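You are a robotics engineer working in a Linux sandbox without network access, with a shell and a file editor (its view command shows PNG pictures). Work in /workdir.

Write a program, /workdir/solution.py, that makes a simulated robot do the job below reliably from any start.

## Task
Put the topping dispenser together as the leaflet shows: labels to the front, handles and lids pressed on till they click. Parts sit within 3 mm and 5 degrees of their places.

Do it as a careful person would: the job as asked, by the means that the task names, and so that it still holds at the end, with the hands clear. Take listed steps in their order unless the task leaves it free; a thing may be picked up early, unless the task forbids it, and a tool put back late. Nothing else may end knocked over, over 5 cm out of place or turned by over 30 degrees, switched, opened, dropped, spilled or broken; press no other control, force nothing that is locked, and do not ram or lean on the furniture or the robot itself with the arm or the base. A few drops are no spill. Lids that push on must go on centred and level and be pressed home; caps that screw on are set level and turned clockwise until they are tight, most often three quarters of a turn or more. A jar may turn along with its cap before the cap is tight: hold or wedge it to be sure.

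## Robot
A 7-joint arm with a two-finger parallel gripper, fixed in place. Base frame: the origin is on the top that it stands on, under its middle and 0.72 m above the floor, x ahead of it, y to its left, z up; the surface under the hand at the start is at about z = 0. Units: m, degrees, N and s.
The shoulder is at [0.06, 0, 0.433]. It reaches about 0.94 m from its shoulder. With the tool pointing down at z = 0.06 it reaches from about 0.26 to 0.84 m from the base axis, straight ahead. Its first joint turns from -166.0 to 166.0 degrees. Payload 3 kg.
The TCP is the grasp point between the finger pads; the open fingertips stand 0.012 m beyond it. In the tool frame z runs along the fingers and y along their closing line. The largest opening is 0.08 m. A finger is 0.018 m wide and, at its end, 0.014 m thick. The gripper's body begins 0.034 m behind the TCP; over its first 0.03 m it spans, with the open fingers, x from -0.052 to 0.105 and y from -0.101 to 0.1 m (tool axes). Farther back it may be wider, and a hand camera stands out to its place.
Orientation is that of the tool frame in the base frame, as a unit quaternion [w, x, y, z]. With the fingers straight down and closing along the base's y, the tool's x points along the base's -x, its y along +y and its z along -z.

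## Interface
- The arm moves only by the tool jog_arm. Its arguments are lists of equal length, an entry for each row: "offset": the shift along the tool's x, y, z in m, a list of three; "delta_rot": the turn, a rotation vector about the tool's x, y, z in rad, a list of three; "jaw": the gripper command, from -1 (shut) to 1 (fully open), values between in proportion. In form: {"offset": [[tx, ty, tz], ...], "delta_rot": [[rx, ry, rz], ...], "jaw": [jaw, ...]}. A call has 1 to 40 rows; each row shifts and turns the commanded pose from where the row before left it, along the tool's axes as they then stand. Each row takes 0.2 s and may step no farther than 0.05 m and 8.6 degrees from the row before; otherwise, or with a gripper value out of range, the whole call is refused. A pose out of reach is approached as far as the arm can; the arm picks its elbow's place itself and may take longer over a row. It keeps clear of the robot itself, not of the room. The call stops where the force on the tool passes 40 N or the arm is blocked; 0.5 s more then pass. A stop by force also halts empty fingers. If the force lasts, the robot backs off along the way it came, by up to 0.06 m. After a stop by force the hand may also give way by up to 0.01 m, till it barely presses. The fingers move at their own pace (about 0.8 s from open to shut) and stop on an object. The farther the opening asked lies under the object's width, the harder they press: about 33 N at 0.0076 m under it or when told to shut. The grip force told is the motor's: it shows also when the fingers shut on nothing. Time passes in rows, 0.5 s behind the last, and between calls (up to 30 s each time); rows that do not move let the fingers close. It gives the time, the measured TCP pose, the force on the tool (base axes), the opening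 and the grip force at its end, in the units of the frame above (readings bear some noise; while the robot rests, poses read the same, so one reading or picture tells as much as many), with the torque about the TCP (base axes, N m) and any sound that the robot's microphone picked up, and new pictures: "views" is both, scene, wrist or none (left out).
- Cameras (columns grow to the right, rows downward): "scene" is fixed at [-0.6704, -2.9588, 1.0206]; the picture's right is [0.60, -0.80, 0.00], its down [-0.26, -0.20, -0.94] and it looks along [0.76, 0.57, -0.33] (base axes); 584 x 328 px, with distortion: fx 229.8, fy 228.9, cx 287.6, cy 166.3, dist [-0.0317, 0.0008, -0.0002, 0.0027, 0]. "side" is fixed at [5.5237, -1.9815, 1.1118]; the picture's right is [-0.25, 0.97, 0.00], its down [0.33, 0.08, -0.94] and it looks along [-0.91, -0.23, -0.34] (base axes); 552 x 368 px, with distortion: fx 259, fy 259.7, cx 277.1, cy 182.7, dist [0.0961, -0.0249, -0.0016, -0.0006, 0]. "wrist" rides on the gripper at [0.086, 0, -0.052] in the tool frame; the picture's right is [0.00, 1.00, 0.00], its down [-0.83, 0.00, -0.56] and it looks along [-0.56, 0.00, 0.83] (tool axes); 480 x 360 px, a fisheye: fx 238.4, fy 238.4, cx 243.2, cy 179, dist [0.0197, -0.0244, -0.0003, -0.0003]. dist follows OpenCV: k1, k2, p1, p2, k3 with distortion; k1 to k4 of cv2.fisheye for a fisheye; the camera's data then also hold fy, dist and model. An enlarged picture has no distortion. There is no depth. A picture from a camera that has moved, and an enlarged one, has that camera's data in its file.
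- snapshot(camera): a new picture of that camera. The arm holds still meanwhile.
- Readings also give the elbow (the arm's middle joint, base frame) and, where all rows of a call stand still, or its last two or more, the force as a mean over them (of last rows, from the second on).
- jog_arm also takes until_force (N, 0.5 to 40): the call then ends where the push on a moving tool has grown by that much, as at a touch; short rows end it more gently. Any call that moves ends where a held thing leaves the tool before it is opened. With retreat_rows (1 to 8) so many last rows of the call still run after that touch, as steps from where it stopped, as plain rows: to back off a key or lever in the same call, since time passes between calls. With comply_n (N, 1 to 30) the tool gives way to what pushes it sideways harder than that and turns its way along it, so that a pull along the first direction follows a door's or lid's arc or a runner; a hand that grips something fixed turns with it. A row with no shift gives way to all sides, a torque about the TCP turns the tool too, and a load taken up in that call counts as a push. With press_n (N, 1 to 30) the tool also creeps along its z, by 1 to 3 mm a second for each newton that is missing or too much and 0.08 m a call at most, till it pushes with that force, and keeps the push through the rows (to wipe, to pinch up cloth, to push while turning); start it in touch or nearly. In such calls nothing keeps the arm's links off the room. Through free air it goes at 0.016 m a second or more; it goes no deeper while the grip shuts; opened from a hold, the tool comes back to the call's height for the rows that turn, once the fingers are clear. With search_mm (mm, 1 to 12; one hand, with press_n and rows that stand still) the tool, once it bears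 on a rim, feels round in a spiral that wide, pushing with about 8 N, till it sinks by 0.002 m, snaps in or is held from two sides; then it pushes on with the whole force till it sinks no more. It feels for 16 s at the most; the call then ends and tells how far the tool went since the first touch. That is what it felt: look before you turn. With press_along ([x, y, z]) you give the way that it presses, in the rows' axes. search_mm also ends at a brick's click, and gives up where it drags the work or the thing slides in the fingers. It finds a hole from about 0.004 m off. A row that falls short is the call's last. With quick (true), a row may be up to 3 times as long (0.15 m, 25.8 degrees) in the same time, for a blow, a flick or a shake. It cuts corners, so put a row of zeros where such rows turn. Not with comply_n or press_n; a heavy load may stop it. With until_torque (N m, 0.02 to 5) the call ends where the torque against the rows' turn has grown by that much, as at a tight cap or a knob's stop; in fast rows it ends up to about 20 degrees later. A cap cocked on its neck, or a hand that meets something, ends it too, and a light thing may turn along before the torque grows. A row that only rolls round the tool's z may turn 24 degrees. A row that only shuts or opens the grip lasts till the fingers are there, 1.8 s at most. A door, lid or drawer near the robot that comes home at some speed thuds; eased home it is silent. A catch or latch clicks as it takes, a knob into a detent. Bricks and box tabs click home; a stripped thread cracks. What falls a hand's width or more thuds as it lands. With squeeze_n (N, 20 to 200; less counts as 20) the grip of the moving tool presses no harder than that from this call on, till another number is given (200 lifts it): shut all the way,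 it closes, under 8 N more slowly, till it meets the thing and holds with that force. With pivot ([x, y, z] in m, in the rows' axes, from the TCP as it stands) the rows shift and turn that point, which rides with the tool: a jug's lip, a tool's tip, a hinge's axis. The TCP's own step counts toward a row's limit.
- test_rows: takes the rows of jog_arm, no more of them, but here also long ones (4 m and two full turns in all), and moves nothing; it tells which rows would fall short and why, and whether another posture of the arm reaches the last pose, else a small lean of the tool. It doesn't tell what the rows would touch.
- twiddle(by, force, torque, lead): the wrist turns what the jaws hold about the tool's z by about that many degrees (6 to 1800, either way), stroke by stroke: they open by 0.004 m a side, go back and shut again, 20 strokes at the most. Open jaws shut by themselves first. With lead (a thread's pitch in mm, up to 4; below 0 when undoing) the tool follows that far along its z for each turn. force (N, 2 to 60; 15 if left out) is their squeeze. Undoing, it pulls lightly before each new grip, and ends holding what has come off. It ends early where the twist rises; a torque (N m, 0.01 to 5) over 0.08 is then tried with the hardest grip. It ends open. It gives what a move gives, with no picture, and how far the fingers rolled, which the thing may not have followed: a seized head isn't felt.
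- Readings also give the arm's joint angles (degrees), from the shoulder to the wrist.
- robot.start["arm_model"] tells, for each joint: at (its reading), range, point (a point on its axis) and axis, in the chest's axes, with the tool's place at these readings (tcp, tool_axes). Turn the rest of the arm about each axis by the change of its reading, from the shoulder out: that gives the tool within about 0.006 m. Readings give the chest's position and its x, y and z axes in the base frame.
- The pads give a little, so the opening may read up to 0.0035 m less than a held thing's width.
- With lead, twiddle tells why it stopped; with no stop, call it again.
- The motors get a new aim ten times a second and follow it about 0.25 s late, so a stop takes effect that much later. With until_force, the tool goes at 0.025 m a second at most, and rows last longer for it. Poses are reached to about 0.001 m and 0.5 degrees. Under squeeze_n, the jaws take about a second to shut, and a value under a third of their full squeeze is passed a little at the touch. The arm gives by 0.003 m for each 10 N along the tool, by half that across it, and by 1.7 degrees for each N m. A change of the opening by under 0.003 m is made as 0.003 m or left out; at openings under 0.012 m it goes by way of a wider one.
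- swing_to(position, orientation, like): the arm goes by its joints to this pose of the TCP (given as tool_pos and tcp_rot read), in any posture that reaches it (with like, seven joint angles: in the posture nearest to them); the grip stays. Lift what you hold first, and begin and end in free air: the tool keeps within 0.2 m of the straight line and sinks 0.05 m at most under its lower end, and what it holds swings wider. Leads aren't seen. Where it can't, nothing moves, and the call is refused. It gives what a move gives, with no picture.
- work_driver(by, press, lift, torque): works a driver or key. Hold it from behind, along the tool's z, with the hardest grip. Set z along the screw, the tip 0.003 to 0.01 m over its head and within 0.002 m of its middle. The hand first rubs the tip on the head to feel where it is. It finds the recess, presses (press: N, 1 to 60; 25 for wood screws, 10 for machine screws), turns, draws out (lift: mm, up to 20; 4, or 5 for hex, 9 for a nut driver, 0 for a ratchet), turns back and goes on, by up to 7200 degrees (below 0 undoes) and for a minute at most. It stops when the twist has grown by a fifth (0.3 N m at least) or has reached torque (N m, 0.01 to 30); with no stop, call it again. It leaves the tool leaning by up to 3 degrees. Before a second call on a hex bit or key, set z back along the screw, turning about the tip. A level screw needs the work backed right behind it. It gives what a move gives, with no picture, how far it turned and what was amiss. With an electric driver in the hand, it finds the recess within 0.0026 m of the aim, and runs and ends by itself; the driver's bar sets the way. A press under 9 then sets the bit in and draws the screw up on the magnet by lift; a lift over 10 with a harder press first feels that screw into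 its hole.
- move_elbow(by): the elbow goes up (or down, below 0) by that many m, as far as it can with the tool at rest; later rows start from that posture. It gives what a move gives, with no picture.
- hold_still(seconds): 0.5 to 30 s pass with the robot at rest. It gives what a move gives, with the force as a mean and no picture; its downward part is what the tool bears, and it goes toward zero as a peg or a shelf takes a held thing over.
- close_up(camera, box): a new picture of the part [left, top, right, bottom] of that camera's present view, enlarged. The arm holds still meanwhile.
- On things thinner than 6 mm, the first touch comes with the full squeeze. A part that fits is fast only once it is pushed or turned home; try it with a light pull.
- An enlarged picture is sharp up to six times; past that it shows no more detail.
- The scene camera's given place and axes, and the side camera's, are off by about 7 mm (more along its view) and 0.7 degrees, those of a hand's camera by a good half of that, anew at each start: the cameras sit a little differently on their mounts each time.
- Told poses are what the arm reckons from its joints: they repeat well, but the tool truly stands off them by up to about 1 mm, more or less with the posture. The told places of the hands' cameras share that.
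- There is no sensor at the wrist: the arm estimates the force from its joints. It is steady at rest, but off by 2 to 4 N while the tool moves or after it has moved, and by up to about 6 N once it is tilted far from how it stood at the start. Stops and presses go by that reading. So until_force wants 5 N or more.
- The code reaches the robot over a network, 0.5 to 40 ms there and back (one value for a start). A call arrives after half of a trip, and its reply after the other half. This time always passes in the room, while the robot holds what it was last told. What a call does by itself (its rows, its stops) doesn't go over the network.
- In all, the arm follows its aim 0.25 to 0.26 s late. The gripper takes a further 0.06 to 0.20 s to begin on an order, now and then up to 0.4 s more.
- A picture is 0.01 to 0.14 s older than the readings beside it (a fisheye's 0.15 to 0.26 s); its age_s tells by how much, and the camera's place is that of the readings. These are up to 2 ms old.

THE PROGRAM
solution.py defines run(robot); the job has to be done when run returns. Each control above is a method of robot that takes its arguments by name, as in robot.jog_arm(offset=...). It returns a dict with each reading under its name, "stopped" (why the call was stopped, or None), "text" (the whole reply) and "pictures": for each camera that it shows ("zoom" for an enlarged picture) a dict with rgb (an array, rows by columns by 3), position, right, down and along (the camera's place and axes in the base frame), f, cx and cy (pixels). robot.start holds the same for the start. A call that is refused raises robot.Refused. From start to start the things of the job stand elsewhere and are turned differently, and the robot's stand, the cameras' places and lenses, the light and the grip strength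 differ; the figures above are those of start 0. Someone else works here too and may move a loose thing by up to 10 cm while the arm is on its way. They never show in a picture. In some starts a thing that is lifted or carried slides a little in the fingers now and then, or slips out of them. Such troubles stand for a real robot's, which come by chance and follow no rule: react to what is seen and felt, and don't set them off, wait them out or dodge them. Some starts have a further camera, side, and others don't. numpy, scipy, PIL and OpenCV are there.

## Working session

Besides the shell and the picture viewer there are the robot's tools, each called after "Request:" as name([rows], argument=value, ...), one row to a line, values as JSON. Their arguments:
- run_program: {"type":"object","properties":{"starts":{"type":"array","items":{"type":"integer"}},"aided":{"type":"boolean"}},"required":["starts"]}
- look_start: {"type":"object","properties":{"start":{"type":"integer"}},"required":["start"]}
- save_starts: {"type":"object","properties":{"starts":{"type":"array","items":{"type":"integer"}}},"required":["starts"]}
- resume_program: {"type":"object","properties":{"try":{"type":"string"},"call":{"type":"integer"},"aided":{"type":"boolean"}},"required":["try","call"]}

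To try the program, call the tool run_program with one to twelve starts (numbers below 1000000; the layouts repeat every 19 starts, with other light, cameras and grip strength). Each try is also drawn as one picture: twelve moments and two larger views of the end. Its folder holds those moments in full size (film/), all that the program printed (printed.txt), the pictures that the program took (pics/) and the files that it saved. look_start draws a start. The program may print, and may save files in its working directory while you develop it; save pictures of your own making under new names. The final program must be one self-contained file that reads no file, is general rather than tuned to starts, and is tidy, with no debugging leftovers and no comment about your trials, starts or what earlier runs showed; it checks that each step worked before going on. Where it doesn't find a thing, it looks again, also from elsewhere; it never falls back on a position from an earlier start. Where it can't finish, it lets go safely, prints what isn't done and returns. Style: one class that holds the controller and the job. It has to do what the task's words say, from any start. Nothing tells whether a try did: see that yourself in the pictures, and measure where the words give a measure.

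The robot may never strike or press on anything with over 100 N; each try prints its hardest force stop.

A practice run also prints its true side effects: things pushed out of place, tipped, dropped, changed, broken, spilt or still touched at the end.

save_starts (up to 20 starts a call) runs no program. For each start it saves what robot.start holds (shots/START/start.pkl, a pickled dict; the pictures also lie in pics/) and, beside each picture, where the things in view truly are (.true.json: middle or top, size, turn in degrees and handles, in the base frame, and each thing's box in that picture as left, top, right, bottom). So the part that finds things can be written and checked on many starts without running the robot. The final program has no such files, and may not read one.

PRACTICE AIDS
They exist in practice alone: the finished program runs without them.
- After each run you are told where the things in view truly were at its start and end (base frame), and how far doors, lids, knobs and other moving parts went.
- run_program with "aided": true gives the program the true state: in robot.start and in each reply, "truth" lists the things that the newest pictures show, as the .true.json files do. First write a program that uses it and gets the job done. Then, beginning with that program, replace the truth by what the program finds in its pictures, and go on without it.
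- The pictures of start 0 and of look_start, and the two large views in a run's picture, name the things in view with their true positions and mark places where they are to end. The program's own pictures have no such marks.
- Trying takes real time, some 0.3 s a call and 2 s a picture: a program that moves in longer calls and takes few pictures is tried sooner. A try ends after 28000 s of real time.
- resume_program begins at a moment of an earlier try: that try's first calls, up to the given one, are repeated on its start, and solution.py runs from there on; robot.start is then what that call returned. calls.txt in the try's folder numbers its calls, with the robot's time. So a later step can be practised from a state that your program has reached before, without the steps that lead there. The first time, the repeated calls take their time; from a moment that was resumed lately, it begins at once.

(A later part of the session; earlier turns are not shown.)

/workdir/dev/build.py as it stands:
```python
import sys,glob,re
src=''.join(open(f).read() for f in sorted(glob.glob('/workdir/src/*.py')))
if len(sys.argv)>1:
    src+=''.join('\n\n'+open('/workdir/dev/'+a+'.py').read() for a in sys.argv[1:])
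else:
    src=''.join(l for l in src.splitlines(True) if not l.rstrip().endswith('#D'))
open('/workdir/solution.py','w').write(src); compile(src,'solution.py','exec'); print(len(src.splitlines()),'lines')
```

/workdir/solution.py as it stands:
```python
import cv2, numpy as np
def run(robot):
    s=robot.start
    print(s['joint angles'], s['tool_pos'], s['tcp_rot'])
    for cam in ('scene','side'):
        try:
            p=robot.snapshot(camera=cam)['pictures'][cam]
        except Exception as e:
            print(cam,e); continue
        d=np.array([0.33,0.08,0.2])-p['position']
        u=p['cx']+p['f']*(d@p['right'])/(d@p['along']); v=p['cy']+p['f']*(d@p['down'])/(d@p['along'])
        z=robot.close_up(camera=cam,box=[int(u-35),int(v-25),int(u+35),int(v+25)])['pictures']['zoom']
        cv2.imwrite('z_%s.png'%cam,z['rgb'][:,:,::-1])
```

```bash
cd /workdir; cat src/j_act.py
```

```text
    # --------------------------------------------------------------- handling

    def feel(self, goal, force=8, step=0.004):
        """Goes straight toward the goal until something resists. False if something did."""
        free = self.jog(self.line(self.tool, goal, step), rest=2, until_force=force)
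        if self.held and not self.holding():
            raise RuntimeError(f"the {self.held.kind} slipped out of the fingers")
        return free

    def holding(self):
        return self.held is not None and self.reading["grip_width"] > self.width - 4 * MM

    def take(self, part, grasp):
        """Takes hold of a loose part and lifts it clear."""
        self.set_jaw(grasp.opening)
        self.go(self.shift(z=0.08) @ part.pose @ np.linalg.inv(grasp.grip))
        self.look_again(part)
        tool = part.pose @ np.linalg.inv(grasp.grip)
        if not (self.settle(self.shift(z=0.08) @ tool, 2 * MM) and self.feel(tool, step=0.005)
                and self.settle(tool, 0.6 * MM)):
            self.log("unsettled", self.delta(tool, self.tool), np.degrees(self.angles), self.force, self.reading["text"][:300])  #D
            raise RuntimeError(f"the hand can't get down to the {part.kind}")
        self.look_again(part)
        distance, angle = self.gap(part.pose, tool @ grasp.grip)
        if distance > 5 * MM or angle > 10:
            raise RuntimeError(f"the {part.kind} has moved")
        self.set_jaw(0)
        self.log("width", self.reading["grip_width"], self.force)  #D
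        trouble = f"the fingers missed the {part.kind}"
        if abs(self.reading["grip_width"] - grasp.width + 0.7 * MM) < 3.5 * MM:
            self.held, self.width, self.returns = part, grasp.width, 0
            self.grip = self.first_grip = grasp.grip
            lifts = [self.shift(z=up) for up in np.arange(0.02, 0.1, 0.01)]
            if self.feel(lifts[np.argmax(self.room_round(part, lifts) > 0)] @ tool, 12, 0.005):
                return
            self.feel(tool)
            trouble = f"the {part.kind} is caught"
        self.let_go(grasp.opening)
        self.forget(part)
        raise RuntimeError(trouble)

    def shove(self, plan):
        """Pushes a loose part along the table with the shut fingers."""
        self.set_jaw(0.02)
        self.go(self.shift(z=0.08) @ plan.tool)
        self.look_again(plan.part)
        self.set_jaw(0)
        pushed = self.feel(plan.tool, step=0.005) and self.feel(self.shift(*plan.way) @ plan.tool, step=0.005)
        self.forget(plan.part)
        self.failed.append(plan.tool)
        if not pushed:
            raise RuntimeError(f"the {plan.part.kind} can't be pushed")
        self.move([self.shift(*-0.1 * plan.way) @ self.tool])
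        self.rise(0.06)

    def let_go(self, opening, rest=0):
        """Opens the fingers and lifts the hand off the part."""
        self.held = None
        self.set_jaw(opening)
        self.move([], rest)
        self.rise(0.06)

    def held_outline(self):
        return self.outline(self.thing(self.held.kind, None, self.tool @ self.grip), 0.008)

    def put_down(self, tool):
        """Sets the held part on the table, with the hand at about that pose."""
        part = self.held
        self.go(self.shift(z=0.03) @ tool)
        view = self.close_up(self.held_outline())
        self.measure_grip(view)
        self.show("put", view, [(part.kind, self.tool @ self.grip)])  #D
        if part.kind not in ("wheel", "handle") and (tool @ self.grip)[2, 2] > 0.95:
            tool = self.rested(part.kind, tool @ self.grip) @ np.linalg.inv(self.grip)
        tool = self.shift(z=-self.apply(tool @ self.grip, self.shapes[part.kind].corners)[:, 2].min()) @ tool
        self.settle(self.shift(z=0.02) @ tool, MM)
        self.feel(self.shift(z=-MM) @ tool, 6, 0.003)
        self.log("put", part.kind, self.delta(tool, self.tool), self.force)  #D
        part.pose, part.leaning, part.new = self.rested(part.kind, self.tool @ self.grip), False, False
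        self.let_go(self.width + 0.008, 3)

    def way(self):
        """The direction in which the held part goes home."""
        return self.stand.pose[:3, :3] @ self.PARTS[self.held.kind].way

    def before(self, tool, back):
        """The tool's pose with the held part drawn out of its place and that many mm farther."""
        return self.shift(*-self.way() * (self.PARTS[self.held.kind].depth + back) * MM) @ tool

    def short(self, tool):
        return (tool[:3, 3] - self.tool[:3, 3]) @ self.way()

    def align(self, slot, like, back):
        """Brings the held part before its place, by a picture that shows both.

        Returns the tool's pose with the part home.
        """
        part = self.held
        mate = self.mate("wheel" if part.kind == "handle" else part.kind, slot)
        target = self.thing(part.kind, None, self.goal(part.kind, slot))
        beside = self.outline(mate, 0.005) if part.kind == "handle" else self.outline(target, 0.02)
        view = self.close_up(np.vstack([self.held_outline(), beside]))
        self.measure_grip(view)
        self.show("align", view, [(part.kind, self.tool @ self.grip), (mate.kind, mate.pose)])  #D
        self.measure_mate(mate, view, part.kind != "handle")
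        tool = self.goal(part.kind, slot, like @ self.grip) @ np.linalg.inv(self.grip)
        if min(self.separation(self.hand_at([tool], self.width), thing)[0] for thing in self.others()) < -2 * MM:
            raise RuntimeError(f"the {part.kind} has slid too far in the fingers")
        self.settle(self.before(tool, back))
        if self.gap(self.tool, self.before(tool, back))[0] > MM: self.log("unsettled", self.delta(self.before(tool, back), self.tool), np.degrees(self.angles))  #D
        if self.gap(self.tool, self.before(tool, back))[0] > 4 * MM:
            raise RuntimeError("the arm can't get there")
        return tool

    def push_in(self, tool):
        """Lowers the held part into its place. False if it didn't get there."""
        self.feel(self.shift(*self.way() * 4 * MM) @ tool, 8, 0.002)
        self.log("push", self.short(tool) * 1000, self.delta(tool, self.tool, self.stand.pose), self.force, self.truth(self.held, self.tool @ self.grip, True))  #D
        return self.short(tool) < min(0.45 * self.PARTS[self.held.kind].depth, 6) * MM

    def press(self, limit, count):
        """Presses on step by step, up to the limit (N), until there is a click. False if none came."""
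        for _ in range(count):
            if "snap" in self.heard or -self.force @ self.way() > limit:
                break
            stopped = not self.jog([self.shift(*self.way() * 1.5 * MM) @ self.tool], rest=3)
            self.log("press", self.force)  #D
            if stopped:
                break
        return "snap" in self.heard

    def push_handle(self, tool):
        """Presses the held handle onto its shaft, which slides back by its play, and draws that forward again."""
        home = self.shift(*self.way() * self.PLAY) @ tool
        self.feel(self.shift(*self.way() * 2 * MM) @ home, 7, 0.002)
        self.log("push", self.short(home) * 1000, self.delta(home, self.tool, self.stand.pose), self.force, self.heard, self.truth(self.held, self.tool @ self.grip, True))  #D
        clicked = "snap" in self.heard or self.short(home) < 5 * MM and self.press(11, 3)
        if clicked:
            self.settle(tool)
        return clicked

    def push_lid(self, tool):
        """Presses the held lid onto its hopper; if it sticks half way in, it is let fall level first."""
        self.push_in(tool)
        if 2.5 * MM < self.short(tool) < 5 * MM:
            self.set_jaw(self.width + 0.005)
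            self.set_jaw(0)
        clicked = self.short(tool) < 5 * MM and self.press(45, 18)
        self.jog([self.shift(z=self.GIVE * max(0, self.force[2])) @ self.tool], rest=3)
        return clicked

    def seat(self, plan):
        """Fits the held part into its slot and lets go of it."""
        part = self.held
        push = {"handle": self.push_handle, "lid": self.push_lid}.get(part.kind, self.push_in)
        self.go(self.before(plan.tool, plan.standoff))
        self.align(plan.slot, plan.tool, 5)
        for _ in range(4):
            tool = self.align(plan.slot, plan.tool, 2)
            self.heard = ""
            if push(tool):
                break
            self.move(self.line(self.tool, self.before(tool, 8), 0.004), rest=3)
        else:
            raise RuntimeError(f"the {part.kind} doesn't go in")
        part.slot = plan.slot
        part.pose = self.goal(part.kind, plan.slot)
        self.let_go(self.width + 0.01)
        if not self.sits(part, 0.35):
            self.forget(part)
            raise RuntimeError(f"the {part.kind} hasn't stayed in its place")

    # -------------------------------------------------------------------- job

    def recover(self):
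        """Frees the hand after a move has failed, and notes the pose that was tried; a part that it holds goes back."""
        self.jog([], rest=6)
        if self.held and self.reading["grip_width"] < 2.5 * MM:
            self.log("DROPPED", self.held.kind, (self.tool @ self.grip)[:3, 3], self.truth(self.held, self.tool @ self.grip))  #D
            self.held.pose = self.tool @ self.grip
            self.forget(self.held)
            self.held = None
            self.set_jaw(0.014)
        elif self.tried is not None:
            self.failed.append(self.tried)
        self.tried = None
        self.rise(0.06)
        if self.held:
            self.put_back()

    def put_back(self):
        """Returns the held part to the table; from high up and by feel if it isn't sure how that hangs."""
        part, self.returns = self.held, self.returns + 1
        if self.returns == 1 and self.holding() and self.measure_grip(self.close_up(self.held_outline())):
            self.put_down(self.refuge)
            return
        self.log("HANGING", self.held.kind, self.reading["grip_width"], self.returns)  #D
        self.width = self.reading["grip_width"]
        if self.returns < 4 and not self.fly(self.shift(z=0.08) @ self.refuge):
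            raise RuntimeError("the arm can't get there")
        lowered = self.shift(z=self.refuge[2, 3] - self.tool[2, 3]) @ self.tool
        self.jog(self.line(self.tool, lowered, 0.004), until_force=6)
        part.pose = self.tool @ self.grip
        self.forget(part)
        self.let_go(min(0.08, self.width + 0.02))

    def start_over(self, kind, count):
        """There is no way on with the parts as they are mapped: they are looked for anew, but only a few times."""
        trouble = f"there is no way to take a {kind} and fit it"
        if count > 3:
            raise LookupError(trouble)
        for part in self.loose(kind):
            self.forget(part)
        raise RuntimeError(trouble)

    def advance(self, plan):
        """Makes the planned move."""
        self.log("PLAN", plan.part.kind, plan.slot, "fit" if plan.slot is not None else "move", plan.grasp.tilt if plan.grasp else "SHOVE", plan.cost, self.to_polar(plan.tool))  #D
        if plan.grasp is None:
            self.tried = plan.tool
            self.shove(plan)
            return
        self.tried = plan.part.pose @ np.linalg.inv(plan.grasp.grip)
        self.refuge = plan.tool if plan.part.leaning else self.tried
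        self.take(plan.part, plan.grasp)
        self.tried = plan.tool
        if plan.slot is None:
            self.put_down(plan.tool)
        else:
            self.seat(plan)

    def install(self, kind, slot):
        """Gets a part of the kind into the slot, clearing the way for it and trying again as needed.

        After a few mishaps the earlier steps are looked over; False if one of them is in doubt.
        """
        trouble, mishaps, dead_ends = None, 0, itertools.count(1)
        if self.missing(kind):
            self.searches = len(self.ROUNDS)
        for _ in range(24):
            try:
                if trouble:
                    self.recover()
                trouble = self.tried = None
                self.survey()
                if self.fitted(kind, slot):
                    return True
                if mishaps >= 2:
                    mishaps = 0
                    if not self.inspect(self.LOOSE_FITS, 0.5):
                        return False
                plan = self.plan(kind, slot)
                if plan is None:
                    self.start_over(kind, next(dead_ends))
                self.advance(plan)
            except RuntimeError as error:
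                self.log("ERROR", kind, slot, error)  #D
                trouble, mishaps = error, mishaps + 1
        if not self.fitted(kind, slot):
            raise trouble or RuntimeError(f"no {kind} could be brought into place")
        return True

    def withdraw(self):
        """Lets go of what is still held, on the table, and lifts the hand clear."""
        for _ in range(6):
            try:
                if self.held:
                    self.recover()
                above = self.shift(z=max(0.02, 0.42 - self.tool[2, 3])) @ self.tool
                if self.fly(above) or self.fly(self.from_polar([0.4, self.to_polar(self.tool)[1], 0.42, 0, 0, 0])):
                    return
            except RuntimeError as error:
                print("While withdrawing:", error)

    def inspect(self, kinds, least):
        """Looks from the front at the fitted parts of those kinds that have nothing on them.

        False if one isn't seen in its place; it then no longer counts as fitted.
        """
        mates = [self.mate(part.kind, part.slot) for part in self.assembled()]
        parts = [part for part in self.assembled() if part.kind in kinds and not any(part is mate for mate in mates)]
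        front = self.stand.pose @ self.shift(0, -0.06, 0.15)
        self.log("INSPECT", [part.kind for part in parts])  #D
        if parts and self.face(front[:3, 3], tilt=25, skip=self.assembled(), normal=-front[:3, 1]):
            self.measure_mate(self.stand, self.close_up(self.outline(self.stand, 0.02)), True)
        for part in parts:
            if not self.sits(part, least):
                self.forget(part)
                return False
        return True

    def run(self):
        try:
            self.survey()
            slots = sorted((0, 1), key=lambda slot: self.to_polar(self.goal("chute", slot) @ self.DOWN)[0])
            for _ in range(5):
                if all(self.install(kind, slot) for kind, slot in itertools.product(self.PARTS, slots)):
                    break
            self.inspect(self.PARTS, 0.3)
        except (LookupError, RuntimeError) as error:
            print("Stopped:", error)
        self.withdraw()
        undone = [f"{self.SIDES[slot]} {kind}" for kind in self.PARTS for slot in (0, 1) if not self.fitted(kind, slot)]
        print("Not fitted: " + ", ".join(undone) if undone else "The dispenser is put together.")


def run(robot):
    DispenserJob(robot).run()
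```

```bash
cd /workdir; n=$(grep -n "was blocked" runs/035_start58/log.txt | head -1 | cut -d: -f1); sed -n $((n-8)),$((n+5))p runs/035_start58/log.txt | cut -c1-200
```

```text
1021  533 slots 0.857 0.627
1030  543 look chute 0.792 [-0.1 0.1 -0.8 0 0 0] T[0.1 0.3 -0.8] y-82.5 t90
1030  543    pic 37
1030  543 slots 0.792 0.533
1032  545 width 0.056 [0.39 -0.52 -0.07]
1036  547 creep (34 [5.00 7.00 8.00 8.00 9.00 9.00 10.00 10.00 10.00])
1036  547 hop True True [14.00 48.00 -4.00 107.00 -6.00 49.00 -194.00] [13.00 45.00 -4.00 110.00 -4.00 46.00 -192.00]
1037  548 hop True True [13.00 46.00 -4.00 110.00 -4.00 46.00 -192.00] [10.00 41.00 -2.00 116.00 -2.00 40.00 -187.00]
1046  554   * None stopped in row 8: the arm was blocked; the commanded pose is now the measured one [-1.20 -0.3 -0.8]
1046  554 ERROR chute 0 the arm was stopped
1048  555 hop True True [80.00 56.00 -48.00 143.00 42.00 10.00 -109.00] [77.00 48.00 -50.00 147.00 16.00 8.00 -91.00]
1056  559 grip chute 0.861 [0.6 -0.1 -0.3 0.1 -0.2 0] 0.862 [0.6 -0.1 -0.3 0.1 -0.2 0] T[0.7 -0.7 0] y0.3 t31
1056  559 creep (26 [16.00 13.00 9.00 8.00 8.00 7.00 5.00])
1056  559 hop True True [84.00 43.00 -59.00 149.00 10.00 13.00 -90.00] [74.00 34.00 -58.00 149.00 -21.00 10.00 -72.00]
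```

```bash
cd /workdir; cat src/h_look.py
```

```text
    # ---------------------------------------------------------------- looking

    def overview(self):
        """Wide pictures of the whole table from high above, from other places each time."""
        radius, offset = next(self.rounds)
        bearings = np.array([-65, -25, 15, 55, 95]) + offset
        views = []
        for bearing in bearings[::1 if self.to_polar(self.tool)[1] < 15 else -1]:
            camera = self.from_polar([radius, bearing, 0.56, 0, 0, 0]) @ self.turn("y", 22)
            if self.fly(camera @ self.shift(*-self.LENS[:3, 3])):
                views.append(self.snapshot())
        return views

    def look_round(self, place, look, skip):
        """Pictures of a place from three sides, each taken by calling look; what is in skip may hide it."""
        bearing = self.to_polar(self.shift(*place) @ self.DOWN)[1]
        return [look() for twist in (-70, 30, 130) if self.face(place, bearing + twist, skip=skip)]

    def showing(self, views, point, screens=()):
        return [view for view in views if not self.hidden(view, point[None], [*screens, *self.hand(view)])[0]]

    def middle(self, thing):
        return self.apply(thing.pose, self.shapes[thing.kind].middle)

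    def outline(self, thing, margin):
        """Points round a thing, for an enlarged picture of it."""
        corners = self.apply(thing.pose, self.shapes[thing.kind].corners)
        return np.vstack([corners + margin * way for way in (*np.eye(3)[:2], *-np.eye(3)[:2])])

    def search_large(self, kind, views, heights, turns, span, count):
        """Fits of the stand or a leaflet at the places that are most like it, the best first."""
        shape, fits = self.shapes[kind], []
        for pose in self.sweep(shape, heights, views, count):
            seen = self.showing(views, self.apply(pose, shape.middle))
            if seen:
                poses = [pose @ self.turn("z", turn) for turn in turns]
                fits.append(self.match(shape, poses, seen, span, 0.004, tries=2))
        self.log(kind, [(pose[:2, 3], agree) for pose, agree in fits])  #D
        return sorted(fits, key=lambda entry: -entry[1])

    def survey(self):
        """Finds whatever isn't known: the stand, the leaflets that stand about, and the loose parts."""
        if not self.stand_known:
            views = self.find_stand()
            self.find_leaflets(views, 0.7)
            self.find_parts(views, upright=True)
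        if self.lost:
            self.find_lost()
        while self.searches and any(self.missing(kind) for kind in self.PARTS):
            self.log("missing", [(kind, self.missing(kind)) for kind in self.PARTS if self.missing(kind)])  #D
            self.searches -= 1
            views = self.overview()
            self.find_parts(views, upright=False)
            self.find_tumbled(views)

    def find_lost(self):
        """Looks for the part that was lost: on what stands under the place where that was, and then round about."""
        part, slot = self.thing(self.lost.kind, self.lost.colour, self.lost.pose), self.slot_under(self.lost)
        place, skip = np.r_[self.middle(part)[:2], 0.02], []
        drops = [self.shift(z=-down) for down in np.arange(0, 0.02 + part.pose[2, 3], 0.004)]
        caught = self.room_round(part, drops, *self.loose()) < 0
        if caught.any():
            part.pose = (drops[caught.argmax()] @ part.pose if slot is None
                         else self.shift(z=self.PARTS[part.kind].depth / 2 * MM) @ self.goal(part.kind, slot))
            place[2], skip = self.middle(part)[2] / 2, [self.stand, *self.assembled()]
            if self.study_tumbled(part, slot):
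                self.log("found below", part.kind, "FELL IN" if part.slot is not None else "", self.middle(part), self.truth(part))  #D
                self.things.append(part)
                self.lost = None
                return
        views = self.look_round(place, self.snapshot, skip)
        for other in self.loose():
            if np.linalg.norm(self.middle(other) - place) < 0.2 and self.gone(other, views):
                self.forget(other)
        self.lost, self.searches = None, len(self.ROUNDS)
        self.find_parts(views, upright=False)
        self.find_tumbled(views)

    def slot_under(self, part):
        """The free slot into which the part may have fallen, the right way round and with no need to click; or None."""
        for slot in (0, 1) if part.kind in self.LOOSE_FITS and len(part.fronts) == 1 else ():
            if self.mate(part.kind, slot) and not self.fitted(part.kind, slot) and self.belongs(part, slot):
                home = self.goal(part.kind, slot, part.pose)
                offset = part.pose[:3, 3] - home[:3, 3]
                if np.linalg.norm(offset[:2]) < 0.025 and offset[2] > -0.01 and self.gap(home, part.pose)[1] < 30:
                    return slot
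        return None

    def gone(self, part, views):
        """Whether the wide pictures show that the part no longer lies where it did."""
        shape, screens = self.shapes[part.kind], self.screens(part)
        seen = self.showing(views, self.middle(part), screens)
        if seen: self.log("still", part.kind, len(seen), self.fit(self.shapes[part.kind], part.pose, seen, (1, 1, 0, 0, 0, 2), screens, (2, 1.5))[1])  #D
        return bool(seen) and self.fit(shape, part.pose, seen, (1, 1, 0, 0, 0, 2), screens, (2, 1.5))[1] < 0.4

    def find_stand(self):
        """Looks for the stand from high above and makes sure of it from close by. Returns the wide pictures."""
        views = [self.snapshot()]
        for _ in self.ROUNDS:
            views += self.overview()
            for pose, agree in self.search_large("stand", views, [0.1045], (0, 180), 0.028, 3)[:2]:
                if agree > 0.3:
                    self.move_dispenser(self.stand, pose)
                    self.find_leaflets(views, 0.35)
                    self.stand_known = self.calibrate(views)
                if self.stand_known:
                    return views
        raise RuntimeError("the stand isn't to be seen")

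    def move_dispenser(self, member, pose):
        """Moves the model of the stand and all that is fitted to it, so that the member has the pose."""
        moved = pose @ np.linalg.inv(member.pose)
        for thing in self.things:
            if thing is self.stand or thing.slot is not None:
                thing.pose = moved @ thing.pose

    def find_leaflets(self, views, least):
        """Takes the best fit of a leaflet, and all others that are good enough, as obstacles."""
        self.things = [thing for thing in self.things if thing.kind != "leaflet"]
        for pose, agree in self.search_large("leaflet", views, [0, 0.265], (-2, 0, 2), 0.06, 4):
            leaflet = self.thing("leaflet", None, pose)
            if agree > (least if self.things[-1].kind == "leaflet" else 0.35) and not self.overlaps(leaflet, 0.03):
                self.things.append(leaflet)
                self.log("leaflet", agree, self.truth(leaflet))  #D

    def calibrate(self, wide):
        """Fits the stand, and the camera's place on the hand, to pictures from all sides. False if it isn't there."""
        stand, shape, before, views = self.stand, self.shapes["stand"], self.mount, []
        top = self.apply(stand.pose, np.array([0, 0, 0.1]))
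        bearing = self.to_polar(stand.pose @ self.DOWN)[1]
        for twist in (-80, 0, 80, 170):
            if self.face(top, bearing + twist, skip=[stand, *self.assembled()]):
                views.append(self.close_up(self.outline(stand, 0.02)))
        spread, mount = (10, 10, 0, 0, 0, 5), (8, 8, 8, 1, 1, 1)
        pose, agree = self.fit(shape, stand.pose, views, spread, self.screens(stand),
                               (20, 14, 10, 8, 5, 3, 2, 1.5, 1.5, 1.5), mount_spread=mount)
        self.log("calibrate", len(views), agree, self.between(np.eye(4), self.mount) * 1000)  #D
        if agree < 0.6:
            self.mount = before
            return False
        pose, agree = self.fit(shape, pose, views + wide, spread, self.screens(stand),
                               (3, 3, 2, 2, 1.5, 1.5, 1.5), mount_spread=mount)
        self.move_dispenser(stand, pose)
        self.log("calibrate", agree, self.between(np.eye(4), self.mount) * 1000, self.truth(stand))  #D
        self.table += list(self.apply(pose, shape.corners)[:, :2])
        self.read_strips(views + wide)
        return True

    def read_strips(self, views):
        """Reads from the coloured strips on the stand which hopper goes on which side."""
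        votes = 0.0
        for view, (x, sign) in itertools.product(views, ((-50, 1), (50, -1))):
            strip = self.apply(self.stand.pose, self.block(x + np.arange(-25, 26, 5), [-40], (87, 93, 99)) * MM)
            first, second = (self.likeness(view, colour) for colour in self.colours)
            seen = ~self.hidden(view, strip, self.screens())
            votes += sign * (seen * self.sample(first - second, self.project(view, strip[None]))).sum()
        self.log("strips", votes)  #D
        if votes < 0:
            self.colours = self.colours[::-1]

    def lying(self, kind, upright):
        """The ways in which a part may lie on the table."""
        rests = np.array(self.PARTS[kind].rests, float)
        if upright:
            rests = rests[1:2] if kind == "handle" else rests[:1]
        return [self.upright(up) for up in rests]

    def match_part(self, kind, place, rests, views, screens, span, fine):
        """The best fit of a part that lies in one of the rests near the place."""
        shape, fits = self.shapes[kind], []
        for rest in rests:
            on_end = abs(rest[2, 1 if kind == "handle" else 2]) > 0.9 and kind != "wheel"
            period = 180 if not on_end else 1 if kind == "handle" else 90
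            spread = (5, 5, 0.3 * fine, 0, 0, 8 * (period > 1))
            poses = [self.lay(kind, self.turn("z", yaw) @ rest, place) for yaw in range(0, period, 6 if fine else 15)]
            pose, agree = self.match(shape, poses, views, span, (3 - fine) * MM, screens, spread, tries=2 + fine)
            fits.append((agree, pose, spread))
            if period == 180 or kind == "chute":
                bulk = self.shift(*self.boxes(kind, [pose])[0][0, 0])
                other = bulk @ self.turn("z", period) @ np.linalg.solve(bulk, pose)
                fits.append((*self.match(shape, [other], views, 0.008, 0.002, screens, spread)[::-1], spread))
        fits = [self.shake(shape, pose, agree, views, spread, screens, count=8 * fine)
                for agree, pose, spread in sorted(fits, key=lambda entry: -entry[0])[:1 + fine]]
        return max(fits, key=lambda entry: entry[1])

    def overlaps(self, part, depth=12 * MM):
        """Whether the part would lie inside something else."""
        boxes = self.boxes(part.kind, [part.pose])
        depths = [-self.separation(boxes, thing)[0] for thing in self.others(part)]
        return max(depths[1:]) > depth or depths[0] > 0.045 and part.kind != "leaflet"

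    def missing(self, kind):
        """The colours of those parts of the kind that aren't known."""
        colours = list(self.PARTS[kind].colours)
        for thing in self.things:
            if thing.kind == kind:
                colours.remove(thing.colour)
        return colours

    def find_parts(self, views, upright):
        """Looks in the wide pictures for the parts that aren't known, and makes sure of each from close by.

        Parts that aren't upright have fallen, and so are likely to be near where the others lay.
        """
        prior = 1.0 if upright else np.exp((self.inside(self.level(0)) + 0.1).clip(None, 0) / 0.12)
        for kind in ("hopper", "wheel", "chute", "lid", "handle") if views else ():
            height, radius = np.array(self.PARTS[kind].patch) * MM
            rests = self.lying(kind, upright)
            for colour in sorted(set(self.missing(kind))):
                screens, guesses = self.screens(), []
                for place in self.spots(colour, height, radius, views, screens, prior, 25 if colour == "white" else 10):
                    seen = self.showing(views, place, screens)
                    if seen and not self.overlaps(self.thing("handle", None, self.shift(*place))):
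                        pose, agree = self.match_part(kind, place[:2], rests, seen, screens, 0.015, False)
                        tint = np.mean([self.tint(view, self.shapes[kind], pose, colour) for view in seen])
                        guesses.append((agree * tint, self.thing(kind, colour, pose)))
                for score, part in sorted(guesses, key=lambda entry: -entry[0])[:5]:
                    if score > 0.15 and colour in self.missing(kind) and not self.overlaps(part, 0.02):
                        if self.study(part, upright):
                            self.things.append(part)
                            self.table.append(self.middle(part)[:2])
                        self.log("found" if self.things[-1] is part else "not found", kind, colour, score, self.middle(part), self.truth(part))  #D

    def find_tumbled(self, views):
        """Looks in the wide pictures for parts that have come to lie any way up, on the table or on the dispenser."""
        cells = self.level(0.025)[::3, ::3].reshape(-1, 3)
        top = 0.15 + max(self.middle(thing)[2] for thing in (self.stand, *self.assembled()))
        space = self.block(*(np.arange(*limits, 0.012) for limits in ((-0.11, 0.111), (-0.06, 0.061), (0.12, top))))
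        places = np.vstack([cells[self.inside(cells) > -0.12], self.apply(self.stand.pose, space)])
        for kind in self.PARTS if views else ():
            for colour in sorted(set(self.missing(kind))):
                tried = []
                for pose, score in self.rummage(kind, colour, places, views):
                    part = self.thing(kind, colour, pose)
                    fresh = all(np.linalg.norm(self.middle(part) - place) > 0.05 for place in tried)
                    if score > 0.21 and fresh and len(tried) < 3 and colour in self.missing(kind):
                        tried.append(self.middle(part))
                        if self.study_tumbled(part):
                            self.things.append(part)
                        self.log("found tumbled" if self.things[-1] is part else "not found tumbled", kind, score, self.middle(part), self.truth(part))  #D

    def match_tumbled(self, part, views):
        """The best fit of a part that lies any way up near its pose, and the share of its edges that agree."""
        shape, screens = self.shapes[part.kind], self.screens(part)
        spread, reach = (6, 6, 6, 12, 12, 12), (16, 11, 7, 4, 2.5, 1.5)
        places = self.middle(part) + self.random.normal(0, 0.012, (3000, 3))
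        spins = [self.turn(self.PARTS[part.kind].twins[0], angle)
                 for angle in {"chute": (0, 90), "wheel": (0, 20, 40)}.get(part.kind, (0,))]
        fits = [self.fit(shape, pose @ spin, views, spread, screens, reach)
                for pose, _ in self.rummage(part.kind, part.colour, places, views)[:12] for spin in spins]
        best = max(fits, key=lambda entry: entry[1])[0]
        for centre in (shape.middle, self.boxes(part.kind, [np.eye(4)])[0][0, 0]):
            flipped = best @ self.shift(*centre) @ self.turn("x", 180) @ self.shift(*-centre)
            fits += [self.fit(shape, flipped @ spin, views, spread, screens, reach) for spin in spins]
        fits = [self.shake(shape, *entry, views, spread, screens, count=8)
                for entry in sorted(fits, key=lambda entry: -entry[1])[:3]]
        return max(((pose, agree * min(1, 2.5 * self.in_sight(shape, pose, views, screens))) for pose, agree in fits),
                   key=lambda entry: entry[1])

    def study_tumbled(self, part, slot=None):
        """Measures a part that may lie any way up, from close by and from three sides. False if it isn't there.

        With slot, it counts as fitted there if that suits the pictures about as well as any other pose.
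        """
        views = self.look_round(self.middle(part), lambda: self.close_up(self.outline(part, 0.04)), self.assembled())
        if len(views) < 2:
            return False
        part.pose, agree = self.match_tumbled(part, views)
        part.leaning = True
        for view in views: self.show("tumbled", view, [(part.kind, part.pose)])  #D
        self.log("tumbled", agree, len(views))  #D
        if slot is not None:
            home = self.thing(part.kind, part.colour, self.goal(part.kind, slot), slot)
            if self.match_home(home, views) > max(0.4, agree - 0.08) and self.tinted(home, views):
                part.pose, part.slot, part.leaning = home.pose, slot, False
                return True
        return agree > 0.78 - 0.1 * len(views) and self.tinted(part, views) and not self.mistaken(part, views)

    def tinted(self, part, views):
        return np.mean([self.tint(view, self.shapes[part.kind], part.pose, part.colour) for view in views]) > 0.4

    def mistaken(self, part, views):
        """Whether a part that seems to lean on something is too bright, would hang
        in the air or lie buried in the dispenser, or is one that is known."""
        boxes, lifts = self.boxes(part.kind, [part.pose]), [self.shift(z=up) for up in (0, 0.03, 0.06)]
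        pixels = [view.rgb[self.silhouette(view, self.shapes[part.kind], part.pose) > 0] for view in views]
        return (part.colour == "black" and np.median(np.vstack(pixels)) > 85
                or min(self.lowest(boxes)[0], self.room_round(part, lifts)[0]) > 8 * MM
                or self.room_round(part, lifts, self.stand, *self.loose()).max() < -8 * MM
                or any(self.separation(boxes, thing)[0] < -0.025 for thing in self.loose())
                or any(np.linalg.norm(self.middle(thing) - self.middle(part)) < 0.018
                       for thing in self.assembled() if thing.colour == part.colour))

    def forget(self, part):
        """Takes the part off the map, to be looked for again."""
        self.things = [thing for thing in self.things if thing is not part]
        self.lost = part

    def study(self, part, upright):
        """Measures a loose part from close by, and from a second side if in doubt. False if it isn't there."""
        screens, views, yaw = self.screens(part), [], None
        rests = self.lying(part.kind, upright)
        for least in (0.62, 0.45):
            if self.face(self.middle(part), yaw, skip=[part]):
                views.append(self.close_up(self.outline(part, 0.025)))
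            if not views:
                break
            part.pose, agree = self.match_part(part.kind, self.middle(part)[:2], rests, views, screens, 0.02, True)
            if len(views) > 1 and not upright:
                pose, better = self.match_tumbled(part, views)
                self.log("leaning", agree, better, self.delta(part.pose, pose))  #D
                if better > agree + 0.1:
                    part.pose, agree, part.leaning = pose, better - 0.1, True
            self.log("study", part.kind, agree); self.show("study", views[-1], [(part.kind, part.pose)])  #D
            if agree < 0.28 or not self.tinted(part, views):
                break
            if agree > least:
                self.read_sides(part, views[-1])
                return not (self.mistaken(part, views) if part.leaning else self.overlaps(part))
            yaw = self.to_polar(self.tool)[[1, 3]].sum() + 120
        return False

    def read_sides(self, part, view):
        """Looks for the label's print on those sides of a hopper that the view shows."""
        band = self.block(np.linspace(-18, 18, 61), [-28.2], np.arange(48, 75, 1.5)) * MM
        for angle in list(part.fronts):
            side = part.pose @ self.turn("z", angle)
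            points = self.apply(side, band)
            ray = self.eye(view) - points.mean(0)
            facing = -side[:3, 1] @ ray / np.linalg.norm(ray)
            hidden = self.hidden(view, points, [*self.screens(part), *self.hand(view)])
            if len(part.fronts) > 1 and facing > 0.1 and not hidden.any():
                tones = self.sample(self.tones(view), self.project(view, points).reshape(61, -1, 2)).mean(2)
                self.log("side", angle, facing, np.median(np.abs(tones[3:] - tones[:-3]), 0).max())  #D
                if np.median(np.abs(tones[3:] - tones[:-3]), 0).max() > 0.06:
                    part.fronts = [angle]
                elif facing > 0.2:
                    part.fronts.remove(angle)
        if len(part.fronts) == 1:
            part.pose, part.fronts = part.pose @ self.turn("z", part.fronts[0]), [0]

    def find_label(self, hopper):
        """Looks at the hopper's sides in turn. False if too many of them can't be seen where it stands."""
        for angle in list(hopper.fronts):
            label = hopper.pose @ self.turn("z", angle) @ self.shift(0, -0.028, 0.06)
            if len(hopper.fronts) > 1 and angle in hopper.fronts:
                if self.face(label[:3, 3], tilt=-5, skip=[hopper], normal=-label[:3, 1]):
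                    self.read_sides(hopper, self.look_again(hopper))
        self.log("label", hopper.fronts, self.truth(hopper))  #D
        return len(hopper.fronts) == 1

    def refit(self, thing, pose, views, span, spread, turns=(0,), axes=None, ways=(0, 1), shakes=6):
        """Fits a thing that should be close to the pose; turns are about the axis that is across the ways."""
        axes = np.eye(4) if axes is None else axes
        frame = self.shift(*self.apply(pose, self.shapes[thing.kind].middle))
        frame[:3, :3] = axes[:3, :3]
        poses = [frame @ self.turn("xyz"[3 - sum(ways)], turn) @ np.linalg.solve(frame, pose) for turn in turns]
        return self.match(self.shapes[thing.kind], poses, views, span, max(span / 10, 0.5 * MM), self.screens(thing),
                          spread, axes, axes[:3, list(ways)].T, 2, shakes)

    def measure_grip(self, view):
        """Measures how the held part sits in the fingers. False if the picture doesn't tell."""
        part, expected, screens = self.held, self.tool @ self.grip, self.screens(self.held)
        shape = self.shapes["held lid" if part.kind == "lid" else part.kind]
        if self.in_sight(shape, expected, [view], screens) < 0.6:
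            self.log("grip hidden")  #D
            return False
        axis = self.PARTS[part.kind].twins[0]
        along, across = expected[:3, "xyz".index(axis)], self.tool[:3, 1]
        pivot = self.tool.copy()
        pivot[:3, :3] = Rotation.from_matrix(np.column_stack([np.cross(across, along), across, along])).as_matrix()
        spins = {"lid": range(-12, 13, 3), "wheel": range(-30, 30, 6)}.get(part.kind, (0,))
        spread = (3, 1.5, 3, 0.5, 4, {"lid": 4, "wheel": 8, "handle": 0}.get(part.kind, 0.2))
        pose, agree = self.fit(shape, expected, [view], spread, screens, (4, 3, 2, 1.5, 1.5), pivot)
        if agree < 0.62:
            pose, agree = self.shake(shape, pose, agree, [view], spread, screens, pivot)
        for span, pitch in ((0.018, 20), (0.032, 40)):
            poses = [pivot @ self.turn("y", angle) @ np.linalg.solve(pivot, expected) @ self.turn(axis, spin)
                     for angle in range(-pitch, pitch + 1, 4) for spin in spins]
            slid, better = self.match(shape, poses, [view], span, 1.8 * MM, screens, spread, pivot,
                                      pivot[:3, [0, 2]].T, tries=8, shakes=16)
            self.log("grip", part.kind, agree, self.delta(expected, pose, self.tool), better, self.delta(expected, slid, self.tool), self.truth(part, pose))  #D
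            if better > agree + 0.04 + 3 * self.gap(pose, slid)[0]:
                pose, agree = slid, better
            if agree > 0.55:
                break
        if part.kind == "lid":
            pose, agree = self.untipped(pose, agree, view, pivot)
        if agree > 0.4:
            self.grip = np.linalg.solve(self.tool, pose)
        self.last_agree = agree  #D
        return agree > 0.4

    def untipped(self, pose, agree, view, pivot):
        """A picture hardly tells how the held lid tips: it is taken to hang
        as it was grasped, unless that fits much worse than the pose."""
        shape, screens, spread = self.shapes["held lid"], self.screens(self.held), (3, 1.5, 3, 0.5, 0, 4)
        tip = self.upright(np.linalg.solve(pose, self.tool @ self.first_grip)[:3, 2])
        start = pose @ self.shift(*shape.middle) @ np.linalg.inv(tip) @ self.shift(*-shape.middle)
        level, near = self.match(shape, [start], [view], 0.005, MM, screens, spread, pivot,
                                 pivot[:3, [0, 2]].T, tries=1, shakes=8)
        self.log("untipped", agree, near, self.delta(pose, level, self.tool))  #D
        return (level, near) if near > agree - 0.08 else (pose, agree)

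    def telling(self, thing, view):
        """Whether the view shows enough of the thing's edges, running both ways, to tell where it is."""
        screens = [*self.screens(thing), *self.hand(view)]
        _, normals, weights = self.edges(view, self.shapes[thing.kind], thing.pose, screens)
        pixel = np.linalg.norm(self.middle(thing) - self.eye(view)) / view.f
        return np.linalg.eigvalsh(normals.T * weights @ normals)[0] * pixel > 0.02

    def measure_mate(self, mate, view, turning):
        """Measures where the dispenser stands by one of its parts, or by the stand if that is hidden;
        with turning, also how it is turned."""
        mate = next((thing for thing in (mate, self.stand) if self.telling(thing, view)), None)
        if mate is None:
            self.log("mate hidden")  #D
            return
        expected = self.shift(z=-self.stand.pose[2, 3]) @ mate.pose
        pose, agree = self.fit(self.shapes[mate.kind], expected, [view], (1, 1, 0.7, 0, 0, turning), self.screens(mate),
                               (5, 3, 2, 1.5, 1.5))
        moved, better = self.refit(mate, expected, [view], 0.005, (3, 3, 1, 0, 0, 2 * turning))
        self.log("mate", mate.kind, agree, self.delta(mate.pose, pose, self.stand.pose), better, self.delta(mate.pose, moved, self.stand.pose), self.truth(mate, pose))  #D
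        if better > agree + 0.08:
            pose, agree = moved, better
        if agree < 0.4:
            self.stand_known = False
            raise RuntimeError("the dispenser isn't where it stood")
        self.move_dispenser(mate, pose)

    def match_home(self, part, views):
        """The share of a fitted part's edges that the views show in their places."""
        turns = range(0, 60, 10) if part.kind == "wheel" else (0,)
        pose, agree = self.refit(part, part.pose, views, 0.004, (2, 2, 2, 1, len(turns), 2), turns,
                                 axes=part.pose, ways=(0, 2), shakes=4)
        self.log("seated", part.kind, len(views), agree, self.delta(part.pose, pose, self.stand.pose), self.truth(part, rel=True)); self.show("seated", views[0], [(part.kind, pose)])  #D
        return agree

    def sits(self, part, least):
        """Whether the part is seen in its place, from where the hand is or else from a better view."""
        for again in (False, True):
            if again and not self.face(self.middle(part), skip=[part, self.mate(part.kind, part.slot)]):
                break
            if self.match_home(part, [self.close_up(self.outline(part, 0.015))]) > least:
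                return True
        return False

    def look_again(self, part):
        """Measures a loose part from where the hand is, and returns the view."""
        shape, view = self.shapes[part.kind], self.close_up(self.outline(part, 0.015))
        turning = part.kind != "handle" or not self.turns_left(part)
        spread = (5, 5, 2, 3, 3, 8) if part.leaning else (5, 5, 0.5, 0, 0, 8 * turning)
        pose, agree = self.refit(part, part.pose, [view], 0.012, spread, range(-12, 13, 4) if turning else (0,))
        self.log("look", part.kind, agree, self.delta(part.pose, pose), self.truth(part, pose)); self.show("take", view, [(part.kind, pose)])  #D
        if agree < 0.4:
            self.forget(part)
            raise RuntimeError("it isn't where it lay")
        part.pose = pose if part.leaning else self.lay(part.kind, pose, self.apply(pose, shape.middle)[:2])
        if part.kind == "chute":
            turned = pose @ self.turn("z", 90)
            better = self.fit(shape, turned, [view], spread, self.screens(part), (2, 1.5))[1]
            self.log("slots", agree, better)  #D
            if better > agree + 0.05:
                part.pose = turned
                raise RuntimeError("the chute's slots are on its other sides")
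        return view
```

```bash
cd /workdir/dev; cat slips.py | head -30; cat d7.sh; python3 slips.py 030 031 032 034 2>&1 | tail -32 | cut -c1-150
```

```text
from rp import *
import re,sys
for d in sorted(sum((glob.glob('/workdir/runs/%s_start*'%r) for r in sys.argv[1:]),[])):
    try: L=open(d+'/log.txt').read().splitlines()
    except: continue
    fs=sorted(glob.glob(d+'/d0*.pkl'))
    if len(fs)<15: continue
    S=[P for k,c,P,s,h in pickle.load(open(fs[14],'rb'))['things'] if k=='stand'][0]
    sab=-99; plan=''; 
    for i,l in enumerate(L):
        w=l.split()
        if len(w)<3: continue
        if w[2]=='SABOTAGE': sab=int(w[1])
        if w[2]=='PLAN': plan='fit' if ' fit ' in l else 'move'
        if w[2]=='DROPPED' and int(w[1])-sab>12:
            p=np.array(re.search(r'\[(.*?)\]',l).group(1).split(),float); q=np.linalg.solve(S,np.r_[p,1])[:3]*1000
            nxt=next((x for x in L[i:] if re.search(r'\d found (tumbled |below )?'+w[3],x) or 'FELL IN' in x),'')
            m=re.search(r'\[(.*?)\]',nxt); e=(np.linalg.solve(S,np.r_[np.array(m.group(1).split(),float),1])[:3]*1000).round() if m else nxt[10:]
            print(d.split('/')[-1][:3],d.split('start')[-1],w[3],plan,q.round().astype(int),'->',e)
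#!/bin/bash
cd /workdir/dev; export OMP_NUM_THREADS=1
python3 d7.py 0 $2 > /tmp/x0 & python3 d7.py 1 $2 > /tmp/x1; wait; sort -n /tmp/x0 /tmp/x1 > /tmp/$1.txt
awk '{s[$2" "$5]+=$3; if($5=="OK"){p+=$6*$3;w+=$3} else f+=$3} END{for(k in s)print k,s[k]; print "zfail",f,"pushes",p/w}' /tmp/$1.txt | sort | tr '\n' ';'
030 29 chute fit [ 147 -109   37] -> [ 156. -107.   42.]
030 29 wheel fit [  77 -106  144] -> 
030 33 wheel fit [-226 -103   92] -> [-231. -170.   19.]
031 26 wheel fit [148 198  49] -> [162. 216.  18.]
031 29 chute fit [ 145 -106   28] -> [ 168. -146.   42.]
031 33 chute fit [-176  -66   30] -> [-173.  -35.   41.]
031 33 wheel fit [  78 -161   80] -> [  84. -159.   18.]
031 33 handle move [ 144 -138   87] -> [ 225. -139.   10.]
032 20 handle move [-147 -163   38] -> [-152. -145.   10.]
032 25 chute fit [ 12 131  51] -> [ 15. 206.  28.]
034 38 wheel move [ -83 -160  112] -> [ -86. -156.   19.]
034 38 handle move [-213  -29   80] -> [-204.  -53.   11.]
034 38 handle fit [ -83 -123   92] -> [-52. -73.  18.]
034 38 handle fit [ -99 -190   39] -> [-150. -170.   11.]
034 38 handle move [-122 -185   49] -> [-117. -158.   11.]
034 39 handle fit [ -24 -131   69] -> [ -5. -74.  16.]
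034 39 hopper fit [-52 -12 183] -> [-213. -152.   45.]
034 39 hopper move [-130 -215  116] -> [-177. -168.   47.]
034 39 hopper fit [-52  -7 182] -> 
034 42 handle move [279   9  96] -> [271.  14.  11.]
034 43 lid fit [-282   10   29] -> [-292.    9.   13.]
034 49 handle fit [ 48 -75 131] -> [98. 44. 91.]
```

```bash
cd /workdir; python3 dev/build.py dbg
```

```text
2317 lines
```

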